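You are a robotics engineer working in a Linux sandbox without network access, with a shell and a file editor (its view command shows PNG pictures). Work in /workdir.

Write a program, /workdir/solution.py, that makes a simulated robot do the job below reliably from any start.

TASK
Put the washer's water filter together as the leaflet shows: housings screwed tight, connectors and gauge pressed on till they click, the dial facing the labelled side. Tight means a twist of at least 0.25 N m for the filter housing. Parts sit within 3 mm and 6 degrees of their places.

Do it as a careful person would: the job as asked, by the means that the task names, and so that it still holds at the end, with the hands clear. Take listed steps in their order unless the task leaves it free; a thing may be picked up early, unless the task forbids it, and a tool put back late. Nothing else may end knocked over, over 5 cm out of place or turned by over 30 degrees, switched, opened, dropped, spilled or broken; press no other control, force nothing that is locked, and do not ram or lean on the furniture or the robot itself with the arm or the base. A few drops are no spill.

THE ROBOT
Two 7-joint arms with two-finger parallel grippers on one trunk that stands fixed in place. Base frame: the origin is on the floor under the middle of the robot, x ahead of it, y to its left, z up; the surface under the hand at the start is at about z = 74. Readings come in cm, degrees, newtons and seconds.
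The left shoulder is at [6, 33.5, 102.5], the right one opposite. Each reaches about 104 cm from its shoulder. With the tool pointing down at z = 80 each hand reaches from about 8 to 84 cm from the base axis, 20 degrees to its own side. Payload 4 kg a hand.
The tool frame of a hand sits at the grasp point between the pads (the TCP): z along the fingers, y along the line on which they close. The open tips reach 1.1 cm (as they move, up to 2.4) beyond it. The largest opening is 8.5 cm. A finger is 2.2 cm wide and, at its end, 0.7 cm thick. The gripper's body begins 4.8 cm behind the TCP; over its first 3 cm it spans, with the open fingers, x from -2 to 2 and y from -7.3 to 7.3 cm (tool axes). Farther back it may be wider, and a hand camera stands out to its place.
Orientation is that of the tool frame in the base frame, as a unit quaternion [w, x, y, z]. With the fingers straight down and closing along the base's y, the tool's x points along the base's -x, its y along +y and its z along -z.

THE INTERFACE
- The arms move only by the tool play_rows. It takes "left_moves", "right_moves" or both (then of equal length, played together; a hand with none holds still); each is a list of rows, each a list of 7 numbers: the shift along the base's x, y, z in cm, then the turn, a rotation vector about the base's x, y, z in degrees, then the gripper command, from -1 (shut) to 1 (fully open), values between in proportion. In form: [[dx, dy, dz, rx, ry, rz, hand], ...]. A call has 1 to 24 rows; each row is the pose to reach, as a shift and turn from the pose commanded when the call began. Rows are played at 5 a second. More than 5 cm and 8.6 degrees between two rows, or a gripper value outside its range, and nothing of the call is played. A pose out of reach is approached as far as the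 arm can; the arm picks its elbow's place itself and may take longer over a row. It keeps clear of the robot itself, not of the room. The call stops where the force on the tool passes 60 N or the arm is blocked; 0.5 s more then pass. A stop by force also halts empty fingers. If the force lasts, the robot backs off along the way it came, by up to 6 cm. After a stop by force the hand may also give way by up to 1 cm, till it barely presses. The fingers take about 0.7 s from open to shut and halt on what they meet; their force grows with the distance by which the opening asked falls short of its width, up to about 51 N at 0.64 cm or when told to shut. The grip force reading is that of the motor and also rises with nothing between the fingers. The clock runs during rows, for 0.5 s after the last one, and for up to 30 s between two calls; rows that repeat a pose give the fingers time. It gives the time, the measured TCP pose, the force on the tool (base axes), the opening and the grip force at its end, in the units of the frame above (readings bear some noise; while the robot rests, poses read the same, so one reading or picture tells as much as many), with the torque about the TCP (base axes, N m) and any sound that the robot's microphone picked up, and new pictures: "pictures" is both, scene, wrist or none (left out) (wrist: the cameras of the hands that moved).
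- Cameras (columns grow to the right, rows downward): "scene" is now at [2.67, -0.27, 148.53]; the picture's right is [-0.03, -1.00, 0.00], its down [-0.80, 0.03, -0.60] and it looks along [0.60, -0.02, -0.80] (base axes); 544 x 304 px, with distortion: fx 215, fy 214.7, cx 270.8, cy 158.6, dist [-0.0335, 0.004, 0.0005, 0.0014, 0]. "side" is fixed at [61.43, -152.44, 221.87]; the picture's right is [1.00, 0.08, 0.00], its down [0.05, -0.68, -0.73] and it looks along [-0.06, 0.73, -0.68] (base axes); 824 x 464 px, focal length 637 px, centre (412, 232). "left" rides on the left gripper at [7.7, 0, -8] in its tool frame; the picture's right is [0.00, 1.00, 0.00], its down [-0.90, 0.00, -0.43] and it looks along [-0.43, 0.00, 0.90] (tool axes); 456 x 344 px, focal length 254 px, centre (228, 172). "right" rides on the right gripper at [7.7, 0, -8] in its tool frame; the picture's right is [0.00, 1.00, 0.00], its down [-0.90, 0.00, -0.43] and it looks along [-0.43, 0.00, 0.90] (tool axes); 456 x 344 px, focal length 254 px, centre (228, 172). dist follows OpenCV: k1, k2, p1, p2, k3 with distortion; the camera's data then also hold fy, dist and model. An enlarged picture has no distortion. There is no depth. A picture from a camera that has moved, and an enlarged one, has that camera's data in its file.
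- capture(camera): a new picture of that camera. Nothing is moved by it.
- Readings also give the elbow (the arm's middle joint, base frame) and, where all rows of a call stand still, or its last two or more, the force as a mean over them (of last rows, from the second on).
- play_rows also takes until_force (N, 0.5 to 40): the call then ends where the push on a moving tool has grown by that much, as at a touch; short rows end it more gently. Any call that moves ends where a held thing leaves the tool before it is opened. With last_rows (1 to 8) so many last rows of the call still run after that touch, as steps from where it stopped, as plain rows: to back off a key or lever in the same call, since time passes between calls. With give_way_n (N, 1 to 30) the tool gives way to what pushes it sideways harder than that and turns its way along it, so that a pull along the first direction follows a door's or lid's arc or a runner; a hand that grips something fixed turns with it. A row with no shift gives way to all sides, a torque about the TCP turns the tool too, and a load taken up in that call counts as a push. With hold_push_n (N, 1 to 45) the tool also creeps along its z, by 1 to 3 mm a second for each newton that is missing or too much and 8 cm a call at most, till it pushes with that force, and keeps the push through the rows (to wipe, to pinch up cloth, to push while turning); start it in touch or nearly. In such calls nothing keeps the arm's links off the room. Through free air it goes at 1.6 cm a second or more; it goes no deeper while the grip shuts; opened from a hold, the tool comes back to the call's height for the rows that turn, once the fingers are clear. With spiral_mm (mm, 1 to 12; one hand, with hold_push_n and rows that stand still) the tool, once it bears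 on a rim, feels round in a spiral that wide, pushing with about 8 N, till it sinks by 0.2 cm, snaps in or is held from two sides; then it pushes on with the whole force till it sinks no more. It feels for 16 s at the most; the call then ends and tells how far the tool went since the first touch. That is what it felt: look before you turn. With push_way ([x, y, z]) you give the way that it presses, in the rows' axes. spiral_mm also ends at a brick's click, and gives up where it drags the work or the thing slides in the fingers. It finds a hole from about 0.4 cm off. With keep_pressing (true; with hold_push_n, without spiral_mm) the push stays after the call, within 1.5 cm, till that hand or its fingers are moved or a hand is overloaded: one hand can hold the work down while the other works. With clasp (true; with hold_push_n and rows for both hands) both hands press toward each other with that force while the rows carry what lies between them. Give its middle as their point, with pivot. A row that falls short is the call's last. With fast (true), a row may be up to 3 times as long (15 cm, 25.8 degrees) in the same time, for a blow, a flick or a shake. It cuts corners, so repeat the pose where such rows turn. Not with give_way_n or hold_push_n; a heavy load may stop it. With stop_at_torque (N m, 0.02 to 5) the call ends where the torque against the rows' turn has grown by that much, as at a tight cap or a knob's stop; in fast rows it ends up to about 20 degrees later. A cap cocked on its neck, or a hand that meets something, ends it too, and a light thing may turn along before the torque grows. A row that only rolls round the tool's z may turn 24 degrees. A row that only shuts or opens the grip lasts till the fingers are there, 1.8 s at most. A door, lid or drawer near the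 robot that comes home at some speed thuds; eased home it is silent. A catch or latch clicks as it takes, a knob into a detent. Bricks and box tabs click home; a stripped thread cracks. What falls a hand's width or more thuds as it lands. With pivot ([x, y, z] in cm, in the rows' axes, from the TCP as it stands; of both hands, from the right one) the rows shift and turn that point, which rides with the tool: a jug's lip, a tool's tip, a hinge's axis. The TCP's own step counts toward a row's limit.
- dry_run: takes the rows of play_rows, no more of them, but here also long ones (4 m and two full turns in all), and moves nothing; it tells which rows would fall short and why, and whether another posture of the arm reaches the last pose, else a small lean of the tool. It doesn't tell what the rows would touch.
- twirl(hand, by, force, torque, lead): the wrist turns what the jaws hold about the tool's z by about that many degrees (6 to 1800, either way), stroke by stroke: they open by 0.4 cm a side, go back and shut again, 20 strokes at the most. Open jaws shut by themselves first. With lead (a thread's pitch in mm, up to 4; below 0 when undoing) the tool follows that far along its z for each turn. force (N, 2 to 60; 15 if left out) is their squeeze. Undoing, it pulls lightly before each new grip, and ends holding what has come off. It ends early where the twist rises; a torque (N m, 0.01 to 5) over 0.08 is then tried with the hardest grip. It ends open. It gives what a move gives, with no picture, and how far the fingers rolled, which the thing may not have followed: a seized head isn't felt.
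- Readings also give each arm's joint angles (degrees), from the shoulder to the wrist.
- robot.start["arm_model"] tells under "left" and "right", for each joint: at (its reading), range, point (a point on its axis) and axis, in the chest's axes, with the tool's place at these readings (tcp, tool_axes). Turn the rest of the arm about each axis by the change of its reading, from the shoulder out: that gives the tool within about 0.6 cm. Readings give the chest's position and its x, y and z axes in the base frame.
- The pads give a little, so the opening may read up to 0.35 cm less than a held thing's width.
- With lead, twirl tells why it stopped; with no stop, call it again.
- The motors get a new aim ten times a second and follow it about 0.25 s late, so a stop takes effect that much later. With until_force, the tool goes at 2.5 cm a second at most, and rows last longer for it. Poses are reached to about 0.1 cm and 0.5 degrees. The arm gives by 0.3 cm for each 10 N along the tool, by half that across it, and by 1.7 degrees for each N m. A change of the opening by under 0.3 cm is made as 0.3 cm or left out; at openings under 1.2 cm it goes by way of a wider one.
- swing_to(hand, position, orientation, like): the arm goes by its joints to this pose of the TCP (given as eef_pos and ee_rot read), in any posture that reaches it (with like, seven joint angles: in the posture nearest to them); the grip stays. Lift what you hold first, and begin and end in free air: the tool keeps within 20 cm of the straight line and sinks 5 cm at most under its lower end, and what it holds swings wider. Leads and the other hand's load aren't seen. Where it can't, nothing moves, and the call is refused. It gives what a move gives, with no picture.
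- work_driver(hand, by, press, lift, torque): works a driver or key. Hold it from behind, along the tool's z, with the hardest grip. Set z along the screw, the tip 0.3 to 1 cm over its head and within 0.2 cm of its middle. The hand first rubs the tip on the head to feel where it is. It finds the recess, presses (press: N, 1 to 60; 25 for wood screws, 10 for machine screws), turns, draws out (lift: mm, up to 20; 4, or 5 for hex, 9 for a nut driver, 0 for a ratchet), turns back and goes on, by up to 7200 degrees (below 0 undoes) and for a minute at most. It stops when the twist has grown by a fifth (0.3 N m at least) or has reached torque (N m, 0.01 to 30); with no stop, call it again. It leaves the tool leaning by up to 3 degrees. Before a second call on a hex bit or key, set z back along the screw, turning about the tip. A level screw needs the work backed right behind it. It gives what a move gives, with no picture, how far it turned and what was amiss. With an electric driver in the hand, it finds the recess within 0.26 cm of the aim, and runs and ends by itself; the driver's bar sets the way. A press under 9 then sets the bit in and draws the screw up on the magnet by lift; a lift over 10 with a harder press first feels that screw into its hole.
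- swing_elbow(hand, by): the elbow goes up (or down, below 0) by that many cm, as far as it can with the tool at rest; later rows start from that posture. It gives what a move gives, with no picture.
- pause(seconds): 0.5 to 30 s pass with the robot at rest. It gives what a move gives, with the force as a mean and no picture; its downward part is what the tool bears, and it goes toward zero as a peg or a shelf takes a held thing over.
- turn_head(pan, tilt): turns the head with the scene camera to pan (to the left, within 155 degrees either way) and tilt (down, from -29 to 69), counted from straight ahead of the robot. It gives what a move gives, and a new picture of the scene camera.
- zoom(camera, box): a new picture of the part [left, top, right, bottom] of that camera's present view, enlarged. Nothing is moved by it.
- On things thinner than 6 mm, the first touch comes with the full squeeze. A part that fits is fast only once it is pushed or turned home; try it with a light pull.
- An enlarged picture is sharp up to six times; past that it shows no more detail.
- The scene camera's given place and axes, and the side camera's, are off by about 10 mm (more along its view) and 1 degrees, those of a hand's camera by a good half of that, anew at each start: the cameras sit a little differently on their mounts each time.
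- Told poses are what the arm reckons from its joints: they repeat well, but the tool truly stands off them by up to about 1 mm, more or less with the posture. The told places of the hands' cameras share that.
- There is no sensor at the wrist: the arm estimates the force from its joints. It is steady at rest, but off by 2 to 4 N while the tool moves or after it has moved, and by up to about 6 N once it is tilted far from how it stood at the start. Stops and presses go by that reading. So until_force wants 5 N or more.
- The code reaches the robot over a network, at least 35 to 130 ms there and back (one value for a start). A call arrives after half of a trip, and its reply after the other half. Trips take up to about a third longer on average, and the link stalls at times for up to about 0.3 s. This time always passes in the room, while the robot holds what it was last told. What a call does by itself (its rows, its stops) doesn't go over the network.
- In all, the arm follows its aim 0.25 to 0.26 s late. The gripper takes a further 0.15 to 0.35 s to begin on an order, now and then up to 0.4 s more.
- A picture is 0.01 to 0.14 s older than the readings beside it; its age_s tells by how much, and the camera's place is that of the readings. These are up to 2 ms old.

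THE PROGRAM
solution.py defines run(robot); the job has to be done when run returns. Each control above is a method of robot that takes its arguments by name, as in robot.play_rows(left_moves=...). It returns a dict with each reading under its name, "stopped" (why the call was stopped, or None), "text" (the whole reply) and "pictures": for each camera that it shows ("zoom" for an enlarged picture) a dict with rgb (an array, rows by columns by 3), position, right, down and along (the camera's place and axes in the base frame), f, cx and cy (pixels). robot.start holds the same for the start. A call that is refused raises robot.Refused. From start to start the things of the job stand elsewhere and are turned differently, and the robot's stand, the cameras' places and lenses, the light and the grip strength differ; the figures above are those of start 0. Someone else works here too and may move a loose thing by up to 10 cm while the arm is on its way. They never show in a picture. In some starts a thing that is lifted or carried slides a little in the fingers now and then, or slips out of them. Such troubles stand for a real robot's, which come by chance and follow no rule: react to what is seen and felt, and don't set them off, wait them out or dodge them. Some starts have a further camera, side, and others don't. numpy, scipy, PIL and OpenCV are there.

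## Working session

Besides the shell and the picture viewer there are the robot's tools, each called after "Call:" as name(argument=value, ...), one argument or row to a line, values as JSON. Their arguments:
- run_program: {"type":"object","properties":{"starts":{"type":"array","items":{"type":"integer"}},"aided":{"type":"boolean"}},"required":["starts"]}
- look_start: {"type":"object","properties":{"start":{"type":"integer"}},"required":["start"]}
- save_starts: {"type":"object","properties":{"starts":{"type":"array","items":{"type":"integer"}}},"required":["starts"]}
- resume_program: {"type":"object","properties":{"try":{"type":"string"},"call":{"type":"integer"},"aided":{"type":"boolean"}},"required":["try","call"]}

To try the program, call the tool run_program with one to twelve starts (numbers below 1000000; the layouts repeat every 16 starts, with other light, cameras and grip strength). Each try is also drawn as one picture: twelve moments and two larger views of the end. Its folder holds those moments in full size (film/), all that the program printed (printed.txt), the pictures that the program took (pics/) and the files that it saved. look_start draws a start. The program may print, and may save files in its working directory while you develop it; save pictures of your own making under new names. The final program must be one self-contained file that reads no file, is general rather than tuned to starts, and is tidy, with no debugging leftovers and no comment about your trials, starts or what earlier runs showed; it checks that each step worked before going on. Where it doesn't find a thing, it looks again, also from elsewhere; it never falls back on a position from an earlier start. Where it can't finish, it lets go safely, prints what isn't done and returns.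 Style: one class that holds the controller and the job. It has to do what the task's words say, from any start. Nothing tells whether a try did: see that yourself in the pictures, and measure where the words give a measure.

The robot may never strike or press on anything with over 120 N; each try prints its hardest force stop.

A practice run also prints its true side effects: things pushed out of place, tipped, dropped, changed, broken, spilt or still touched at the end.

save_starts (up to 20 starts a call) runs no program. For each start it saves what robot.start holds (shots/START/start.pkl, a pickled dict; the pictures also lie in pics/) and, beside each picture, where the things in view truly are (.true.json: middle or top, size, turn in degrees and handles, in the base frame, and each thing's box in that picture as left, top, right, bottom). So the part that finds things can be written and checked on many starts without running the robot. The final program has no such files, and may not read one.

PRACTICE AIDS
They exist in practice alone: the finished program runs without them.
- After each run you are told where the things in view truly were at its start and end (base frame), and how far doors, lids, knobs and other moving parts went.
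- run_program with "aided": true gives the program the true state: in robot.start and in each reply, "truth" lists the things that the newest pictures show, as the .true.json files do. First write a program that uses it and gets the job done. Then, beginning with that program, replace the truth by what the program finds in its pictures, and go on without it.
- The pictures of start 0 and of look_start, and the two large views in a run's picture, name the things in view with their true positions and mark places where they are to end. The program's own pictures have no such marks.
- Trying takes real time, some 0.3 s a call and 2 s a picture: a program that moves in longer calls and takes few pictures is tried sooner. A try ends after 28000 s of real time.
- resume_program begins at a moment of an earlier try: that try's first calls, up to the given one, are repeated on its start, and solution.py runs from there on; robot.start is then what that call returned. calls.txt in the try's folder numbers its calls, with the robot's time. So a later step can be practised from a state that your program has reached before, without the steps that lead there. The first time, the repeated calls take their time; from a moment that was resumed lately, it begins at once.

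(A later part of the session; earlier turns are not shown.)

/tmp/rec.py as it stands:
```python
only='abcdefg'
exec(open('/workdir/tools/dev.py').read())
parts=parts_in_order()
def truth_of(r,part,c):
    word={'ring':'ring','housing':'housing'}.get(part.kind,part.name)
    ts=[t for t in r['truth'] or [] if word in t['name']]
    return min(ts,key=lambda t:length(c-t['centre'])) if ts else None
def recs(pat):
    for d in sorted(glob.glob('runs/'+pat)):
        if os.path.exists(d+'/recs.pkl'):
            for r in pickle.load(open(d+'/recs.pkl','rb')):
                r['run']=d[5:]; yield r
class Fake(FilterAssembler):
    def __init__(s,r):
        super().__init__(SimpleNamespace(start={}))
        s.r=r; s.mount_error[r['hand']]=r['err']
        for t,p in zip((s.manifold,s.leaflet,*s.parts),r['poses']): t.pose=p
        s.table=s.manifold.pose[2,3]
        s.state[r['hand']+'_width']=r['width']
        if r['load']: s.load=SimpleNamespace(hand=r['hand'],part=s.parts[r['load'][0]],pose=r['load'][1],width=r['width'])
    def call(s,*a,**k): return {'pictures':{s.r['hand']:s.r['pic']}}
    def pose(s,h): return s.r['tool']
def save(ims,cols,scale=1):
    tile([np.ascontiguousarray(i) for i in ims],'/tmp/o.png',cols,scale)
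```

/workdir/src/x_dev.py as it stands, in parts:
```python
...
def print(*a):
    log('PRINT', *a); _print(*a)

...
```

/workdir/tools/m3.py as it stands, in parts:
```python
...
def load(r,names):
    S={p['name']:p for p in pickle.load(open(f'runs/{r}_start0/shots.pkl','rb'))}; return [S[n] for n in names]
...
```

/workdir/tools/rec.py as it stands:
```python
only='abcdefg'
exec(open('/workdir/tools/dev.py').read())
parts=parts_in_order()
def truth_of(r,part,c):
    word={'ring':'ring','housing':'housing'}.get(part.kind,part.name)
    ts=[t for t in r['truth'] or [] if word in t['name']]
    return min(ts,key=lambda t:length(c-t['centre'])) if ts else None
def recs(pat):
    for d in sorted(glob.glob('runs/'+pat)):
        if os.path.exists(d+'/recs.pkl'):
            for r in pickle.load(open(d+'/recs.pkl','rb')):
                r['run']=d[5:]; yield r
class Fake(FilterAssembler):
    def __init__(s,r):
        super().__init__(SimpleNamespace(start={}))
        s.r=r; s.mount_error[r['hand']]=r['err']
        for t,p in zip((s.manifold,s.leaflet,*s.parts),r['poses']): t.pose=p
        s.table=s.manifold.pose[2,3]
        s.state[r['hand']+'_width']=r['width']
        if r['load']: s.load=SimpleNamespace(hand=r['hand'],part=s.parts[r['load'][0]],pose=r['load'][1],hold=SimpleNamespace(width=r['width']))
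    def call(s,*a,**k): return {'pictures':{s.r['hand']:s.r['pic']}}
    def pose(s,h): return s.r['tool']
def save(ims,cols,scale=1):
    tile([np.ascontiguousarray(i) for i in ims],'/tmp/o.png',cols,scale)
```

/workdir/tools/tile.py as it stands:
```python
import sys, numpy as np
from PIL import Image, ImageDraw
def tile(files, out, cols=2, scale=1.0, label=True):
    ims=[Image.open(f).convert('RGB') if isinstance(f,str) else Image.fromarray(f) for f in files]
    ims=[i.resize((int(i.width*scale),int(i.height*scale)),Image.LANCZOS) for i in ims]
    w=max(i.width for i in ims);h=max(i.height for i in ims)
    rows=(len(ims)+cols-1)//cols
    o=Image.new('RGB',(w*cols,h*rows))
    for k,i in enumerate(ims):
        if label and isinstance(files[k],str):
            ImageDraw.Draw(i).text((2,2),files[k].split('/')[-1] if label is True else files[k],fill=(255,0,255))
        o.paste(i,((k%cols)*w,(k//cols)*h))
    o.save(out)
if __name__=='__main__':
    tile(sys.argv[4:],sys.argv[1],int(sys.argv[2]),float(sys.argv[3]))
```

```bash
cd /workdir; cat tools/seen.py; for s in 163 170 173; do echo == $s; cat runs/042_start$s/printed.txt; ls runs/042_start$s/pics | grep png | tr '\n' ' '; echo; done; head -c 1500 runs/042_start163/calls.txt
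```

```text
"""seen.py run:part_index ...  last hand pictures of a seat before it is covered"""
exec(open('/workdir/tools/rec.py').read())
MAN={0:(56,-3),1:(56,7),2:(61,-8),3:(56,2),4:(61,2),5:(56,7),6:(56,2),7:(56,7),8:(61,2),9:(61,-8),10:(61,2),11:(56,2),12:(56,-3),13:(61,2),14:(61,2),15:(61,-8)}
ims=[]
for a in sys.argv[1:]:
    d,k=a.split(':'); part=parts[int(k)]; M=shift(*MAN[int(d.split('start')[1])%16],74); seat=M@part.seat; c=[]
    for f in sorted(glob.glob(f'runs/{d}/pics/*t.png')):
        p=pic_of(f); C=camera_pose(p); loc=(place(seat,part.middle)-C[:3,3])@C[:3,:3]
        if loc[2]>32 or abs(loc[0])>.75*loc[2] or abs(loc[1])>.55*loc[2]: continue
        v=make_view(p,C,[SimpleNamespace(pieces=FIXTURES,pose=M)]); s,P=search(v,part.pieces,seat[None],1.2)
        c.append((s,f,cv2.getRectSubPix(p['rgb'],(110,110),tuple(map(float,project(v,place(P,part.middle)))))))
    for s,f,im in sorted(sorted(c,key=lambda x:-x[0])[:3],key=lambda x:x[1]):
        cv2.putText(im,d.split('start')[1]+' '+f.split('/')[-1][:3],(1,10),0,.35,(255,0,255)); ims.append(im)
save(ims,9,1.1)
== 163
Looking again, as the right hand missed the outlet connector.
The filter is put together.
000_left.png 000_right.png 000_scene.png 006_scene.png 007_zoom.png 008_zoom.png 009_zoom.png 010_zoom.png 011_zoom.png 012_zoom.png 013_zoom.png 014_zoom.png 015_zoom.png 016_zoom.png 021_right.png 026_right.png 031_right.png 041_left.png 046_left.png 053_left.png 057_left.png 067_left.png 073_left.png 076_left.png 086_left.png 092_left.png 098_right.png 109_right.png 115_right.png 121_right.png 126_right.png 138_right.png 144_right.png 148_right.png 158_right.png 165_right.png 168_right.png 177_right.png 184_right.png 192_left.png 203_left.png 211_left.png 221_left.png 235_left.png 238_left.png 247_left.png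 254_left.png 264_left.png 278_left.png 282_left.png 291_left.png 298_left.png 308_left.png 322_left.png 325_left.png 333_left.png 339_left.png 344_left.png 347_left.png 356_left.png 363_left.png 372_left.png 379_left.png 388_left.png 395_left.png 401_right.png 411_right.png 414_scene.png 415_zoom.png 416_zoom.png 417_zoom.png 418_zoom.png 419_zoom.png 420_zoom.png 421_zoom.png 422_zoom.png 423_zoom.png 424_zoom.png 427_right.png 435_right.png 442_right.png 450_right.png 458_right.png 461_right.png 472_right.png 483_right.png 492_right.png 502_right.png 518_right.png 533_right.png 543_right.png 
== 170
Looking again, as the right hand missed the outlet connector.
The filter is put together.
000_left.png 000_right.png 000_scene.png 000_side.png 006_scene.png 007_zoom.png 008_zoom.png 009_zoom.png 010_zoom.png 011_zoom.png 012_zoom.png 013_zoom.png 014_zoom.png 015_zoom.png 016_zoom.png 021_right.png 026_right.png 033_right.png 041_left.png 046_left.png 051_left.png 055_left.png 066_left.png 072_left.png 077_left.png 090_left.png 096_left.png 105_right.png 114_right.png 120_right.png 124_right.png 133_right.png 140_right.png 143_right.png 153_right.png 160_right.png 164_right.png 173_right.png 179_right.png 185_left.png 196_left.png 204_left.png 213_left.png 229_left.png 232_left.png 240_left.png 248_left.png 257_left.png 272_left.png 280_right.png 289_right.png 297_right.png 307_right.png 321_right.png 327_left.png 336_left.png 342_left.png 349_right.png 359_right.png 370_left.png 380_left.png 388_left.png 396_left.png 403_left.png 408_right.png 417_right.png 427_right.png 437_right.png 440_scene.png 441_zoom.png 442_zoom.png 443_zoom.png 444_zoom.png 445_zoom.png 446_zoom.png 447_zoom.png 448_zoom.png 449_zoom.png 450_zoom.png 453_right.png 461_right.png 468_right.png 476_right.png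 484_right.png 487_right.png 495_right.png 504_right.png 515_right.png 525_right.png 539_right.png 549_right.png 
== 173
Looking again, as the right hand missed the inlet connector.
The filter is put together.
000_left.png 000_right.png 000_scene.png 000_side.png 006_scene.png 007_zoom.png 008_zoom.png 009_zoom.png 010_zoom.png 011_zoom.png 012_zoom.png 013_zoom.png 014_zoom.png 015_zoom.png 016_zoom.png 021_right.png 026_right.png 031_right.png 041_left.png 046_left.png 051_left.png 055_left.png 066_left.png 072_left.png 077_left.png 087_left.png 092_left.png 098_right.png 109_right.png 115_right.png 118_right.png 128_right.png 134_right.png 140_right.png 149_right.png 156_right.png 159_right.png 169_right.png 175_right.png 184_left.png 195_left.png 203_left.png 212_left.png 228_left.png 233_left.png 244_left.png 251_left.png 261_left.png 274_left.png 279_right.png 291_right.png 298_right.png 306_right.png 319_right.png 325_right.png 336_right.png 342_right.png 346_right.png 358_left.png 361_scene.png 362_zoom.png 363_zoom.png 364_zoom.png 365_zoom.png 366_zoom.png 367_zoom.png 368_zoom.png 369_zoom.png 370_zoom.png 371_zoom.png 374_right.png 383_right.png 393_left.png 401_left.png 408_left.png 413_right.png 424_right.png 431_right.png 440_right.png 447_right.png 451_right.png 460_right.png 469_right.png 478_right.png 489_right.png 503_right.png 513_right.png 
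1 3.2 s play_rows
2 3.9 s play_rows
3 7.9 s play_rows
4 9.3 s play_rows
5 10.5 s turn_head
6 10.5 s zoom
7 10.6 s zoom
8 10.7 s zoom
9 10.7 s zoom
10 10.8 s zoom
11 10.8 s zoom
12 10.9 s zoom
13 11.0 s zoom
14 11.0 s zoom
15 11.1 s zoom
16 19.4 s play_rows
17 20.1 s play_rows
18 21.2 s pause
19 21.2 s capture
20 24.0 s play_rows
21 24.8 s play_rows
22 25.8 s pause
23 25.9 s capture
24 28.7 s play_rows
25 29.4 s play_rows
26 30.5 s pause
27 30.5 s capture
28 35.0 s play_rows
29 35.7 s play_rows
30 38.9 s play_rows
31 39.7 s play_rows
32 42.5 s swing_to
33 43.2 s play_rows
34 44.3 s pause
35 44.4 s capture
36 47.2 s play_rows
37 47.9 s play_rows
38 49.0 s pause
39 49.0 s capture
40 51.8 s play_rows
41 52.5 s play_rows
42 54.9 s swing_to
43 55.6 s play_rows
44 56.6 s pause
45 56.7 s capture
46 65.0 s play_rows
47 65.7 s play_rows
48 65.7 s capture
49 66.9 s play_rows
50 70.4 s play_rows
51 72.2 s play_rows
52 73.5 s play_rows
53 74.3 s play_rows
54 76.8 s play_rows
55 77.5 s play_rows
56 77.6 s capture
57 78.7 s play_rows
58 80.3 s play_rows
59 81.4 s play_rows
60 82.4 s play_rows
61 82.4 s capture
62 85.0 s play_rows
63 85.7 s play_rows
64 85.8 s capture
65 86.9 s play_rows
66 90.2 s play_rows
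67 92.2 s play_rows
68 93.3 s play_rows
69 94.2 s play_rows
70 96.7 s play_rows
71 97.5 s play_rows
72 97.5 s capture
73 98.7 s play_rows
74 100.2 s play_rows
75 101.4 s play_rows
76 102.3 s play_rows
77 102.4 s capture
78 107.3 s play_rows
79 108.8 s play_rows
80 112.8 s play_rows
81 113
```

View /workdir/runs/042_start164/film.png

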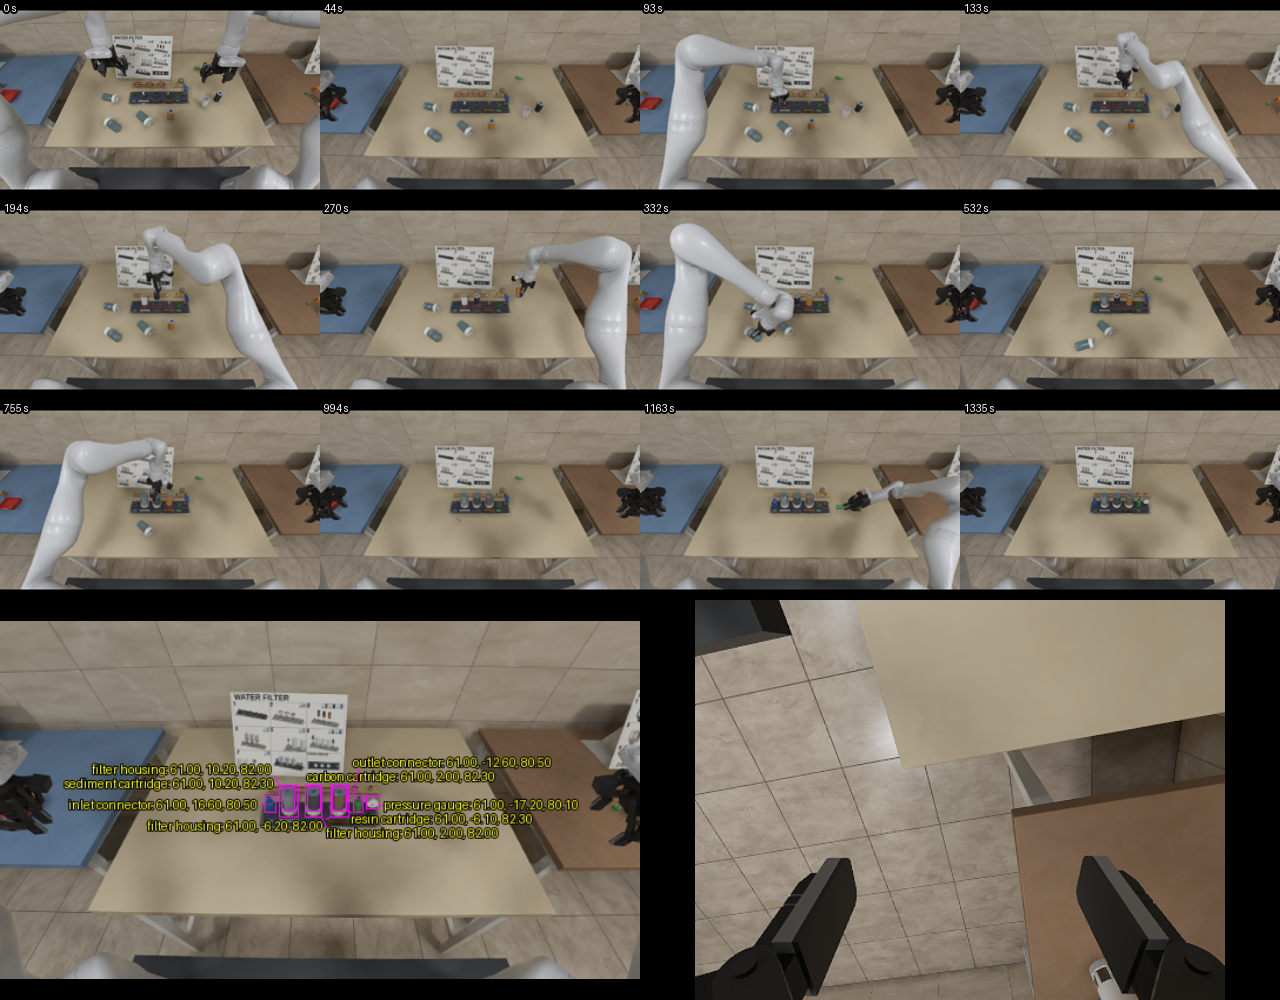

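```bash
cd /workdir && python tools/seen.py 042_start162:0 042_start162:1 042_start163:2 042_start164:0 042_start167:2 042_start169:0 042_start169:1 042_start163:9 042_start165:9 042_start167:9 && cp /tmp/o.png /tmp/hidden.png && R=runs/042_start && python tools/tile.py /tmp/miss.png 3 0.9 ${R}163/pics/401_right.png ${R}163/pics/427_right.png ${R}163/pics/414_scene.png ${R}170/pics/417_right.png ${R}170/pics/427_right.png ${R}170/pics/453_right.png ${R}173/pics/346_right.png ${R}173/pics/374_right.png ${R}173/pics/361_scene.png; for f in ${R}163/pics/401_right ${R}163/pics/427_right ${R}170/pics/408_right ${R}170/pics/417_right ${R}170/pics/427_right ${R}170/pics/453_right ${R}173/pics/346_right ${R}173/pics/374_right; do python -c "
import json;p=json.load(open('$f.json'));print('$f',[round(x,1) for x in p['position']],[round(x,2) for x in p['along']])"; done
```

```text
runs/042_start163/pics/401_right [60.3, -22.9, 92.6] [-0.39, -0.18, -0.9]
runs/042_start163/pics/427_right [60.3, -39.0, 93.4] [-0.13, 0.31, -0.94]
runs/042_start170/pics/408_right [88.7, -34.6, 94.0] [-0.18, 0.0, -0.98]
runs/042_start170/pics/417_right [59.9, -32.1, 89.6] [0.0, 0.18, -0.98]
runs/042_start170/pics/427_right [60.0, -41.8, 91.0] [-0.01, 0.56, -0.83]
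runs/042_start170/pics/453_right [41.3, -12.5, 86.7] [0.52, -0.65, -0.56]
runs/042_start173/pics/346_right [75.2, -43.0, 93.5] [0.08, 0.33, -0.94]
runs/042_start173/pics/374_right [75.4, -42.7, 91.1] [0.22, 0.52, -0.82]
```

View /tmp/hidden.png

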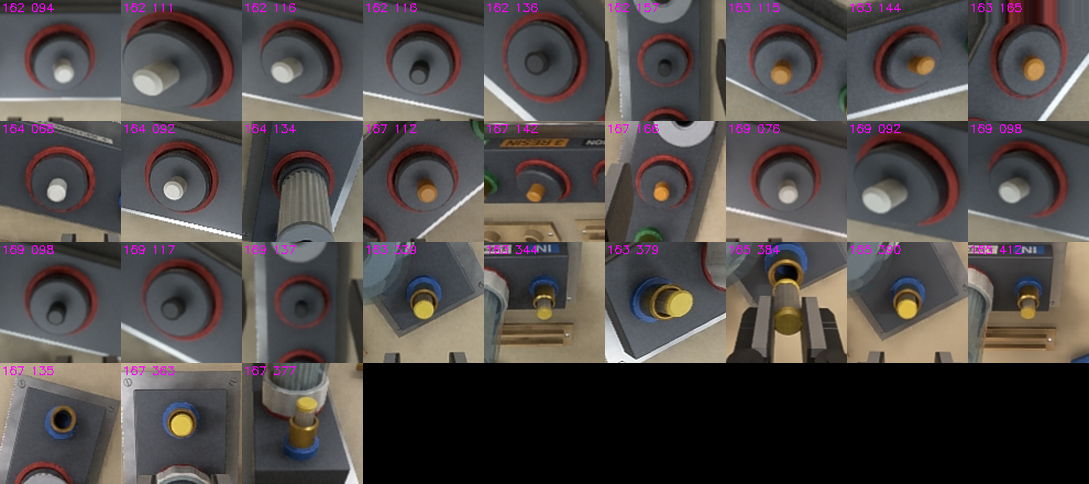

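View /tmp/miss.png

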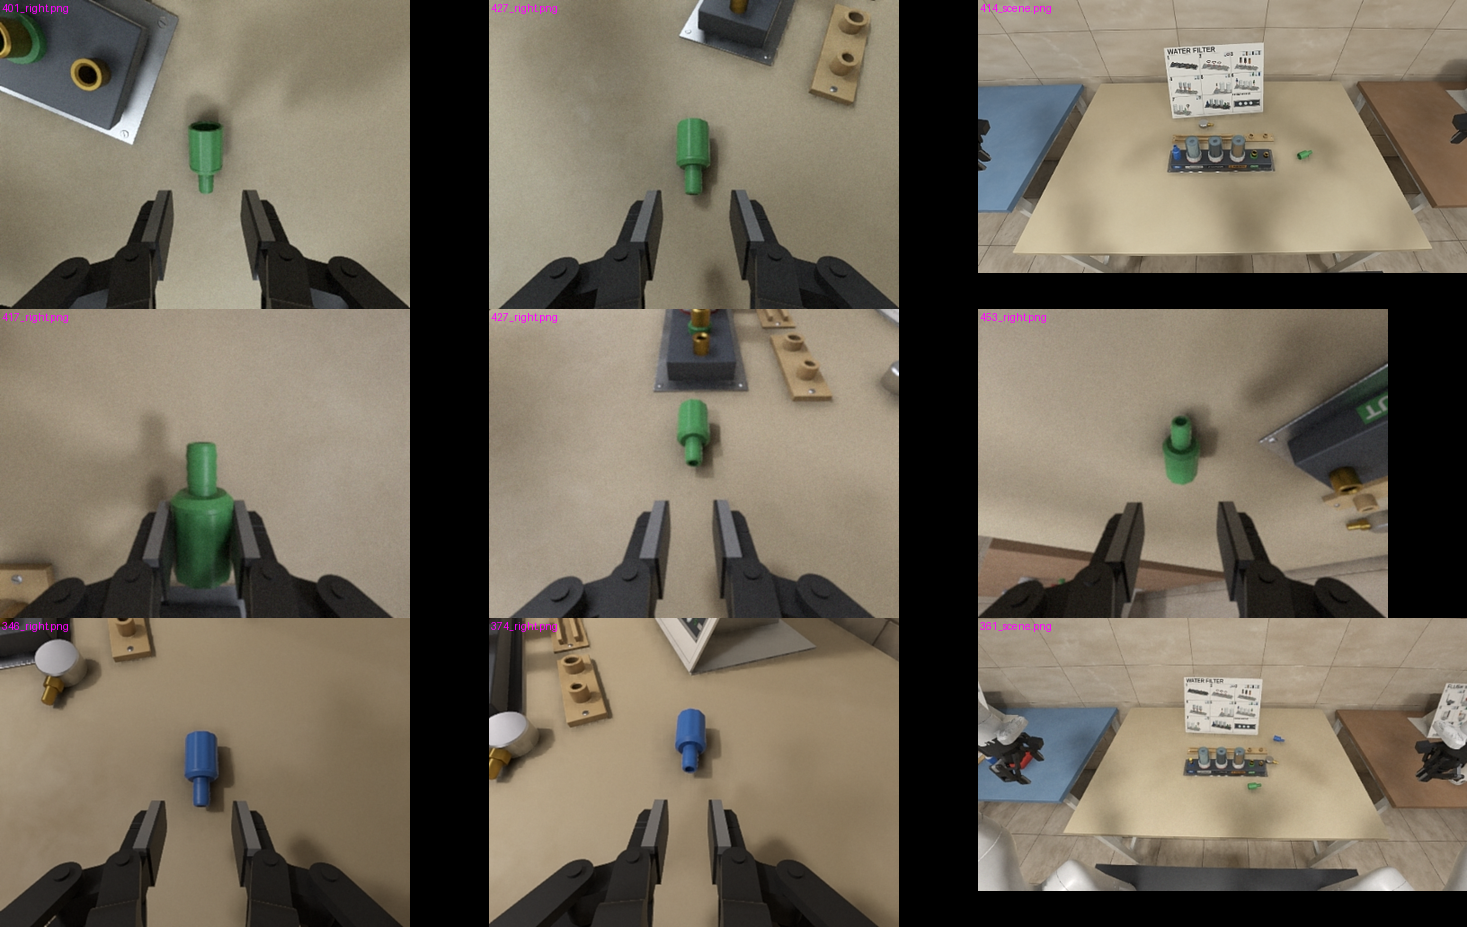

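```bash
cd /workdir && cmp solution.py bak/042/solution_clean.py && echo "same as the tested file"; grep -n "^import\|^from\|^class \|^def run" solution.py; grep -n -i "trial\|start [0-9]\|debug\|truth\|pickle\|open(" solution.py; grep -n "print(" solution.py
```

```text
same as the tested file
7:import re
8:from types import SimpleNamespace
10:import cv2
11:import numpy as np
12:from scipy.ndimage import gaussian_filter1d
13:from scipy.optimize import least_squares
14:from scipy.spatial.transform import Rotation
818:class FilterAssembler:
1675:def run(robot):
1633:                print(f'Looking again, as {trouble}.')
1648:                print(f'Looking again, as {trouble}.')
1659:                print(f'The hands are not clear yet, as {trouble}.')
1669:            print(f'Stopped, as {trouble}.')
1672:        print(f'Not fitted: {", ".join(missing)}.' if missing else 'The filter is put together.')
```

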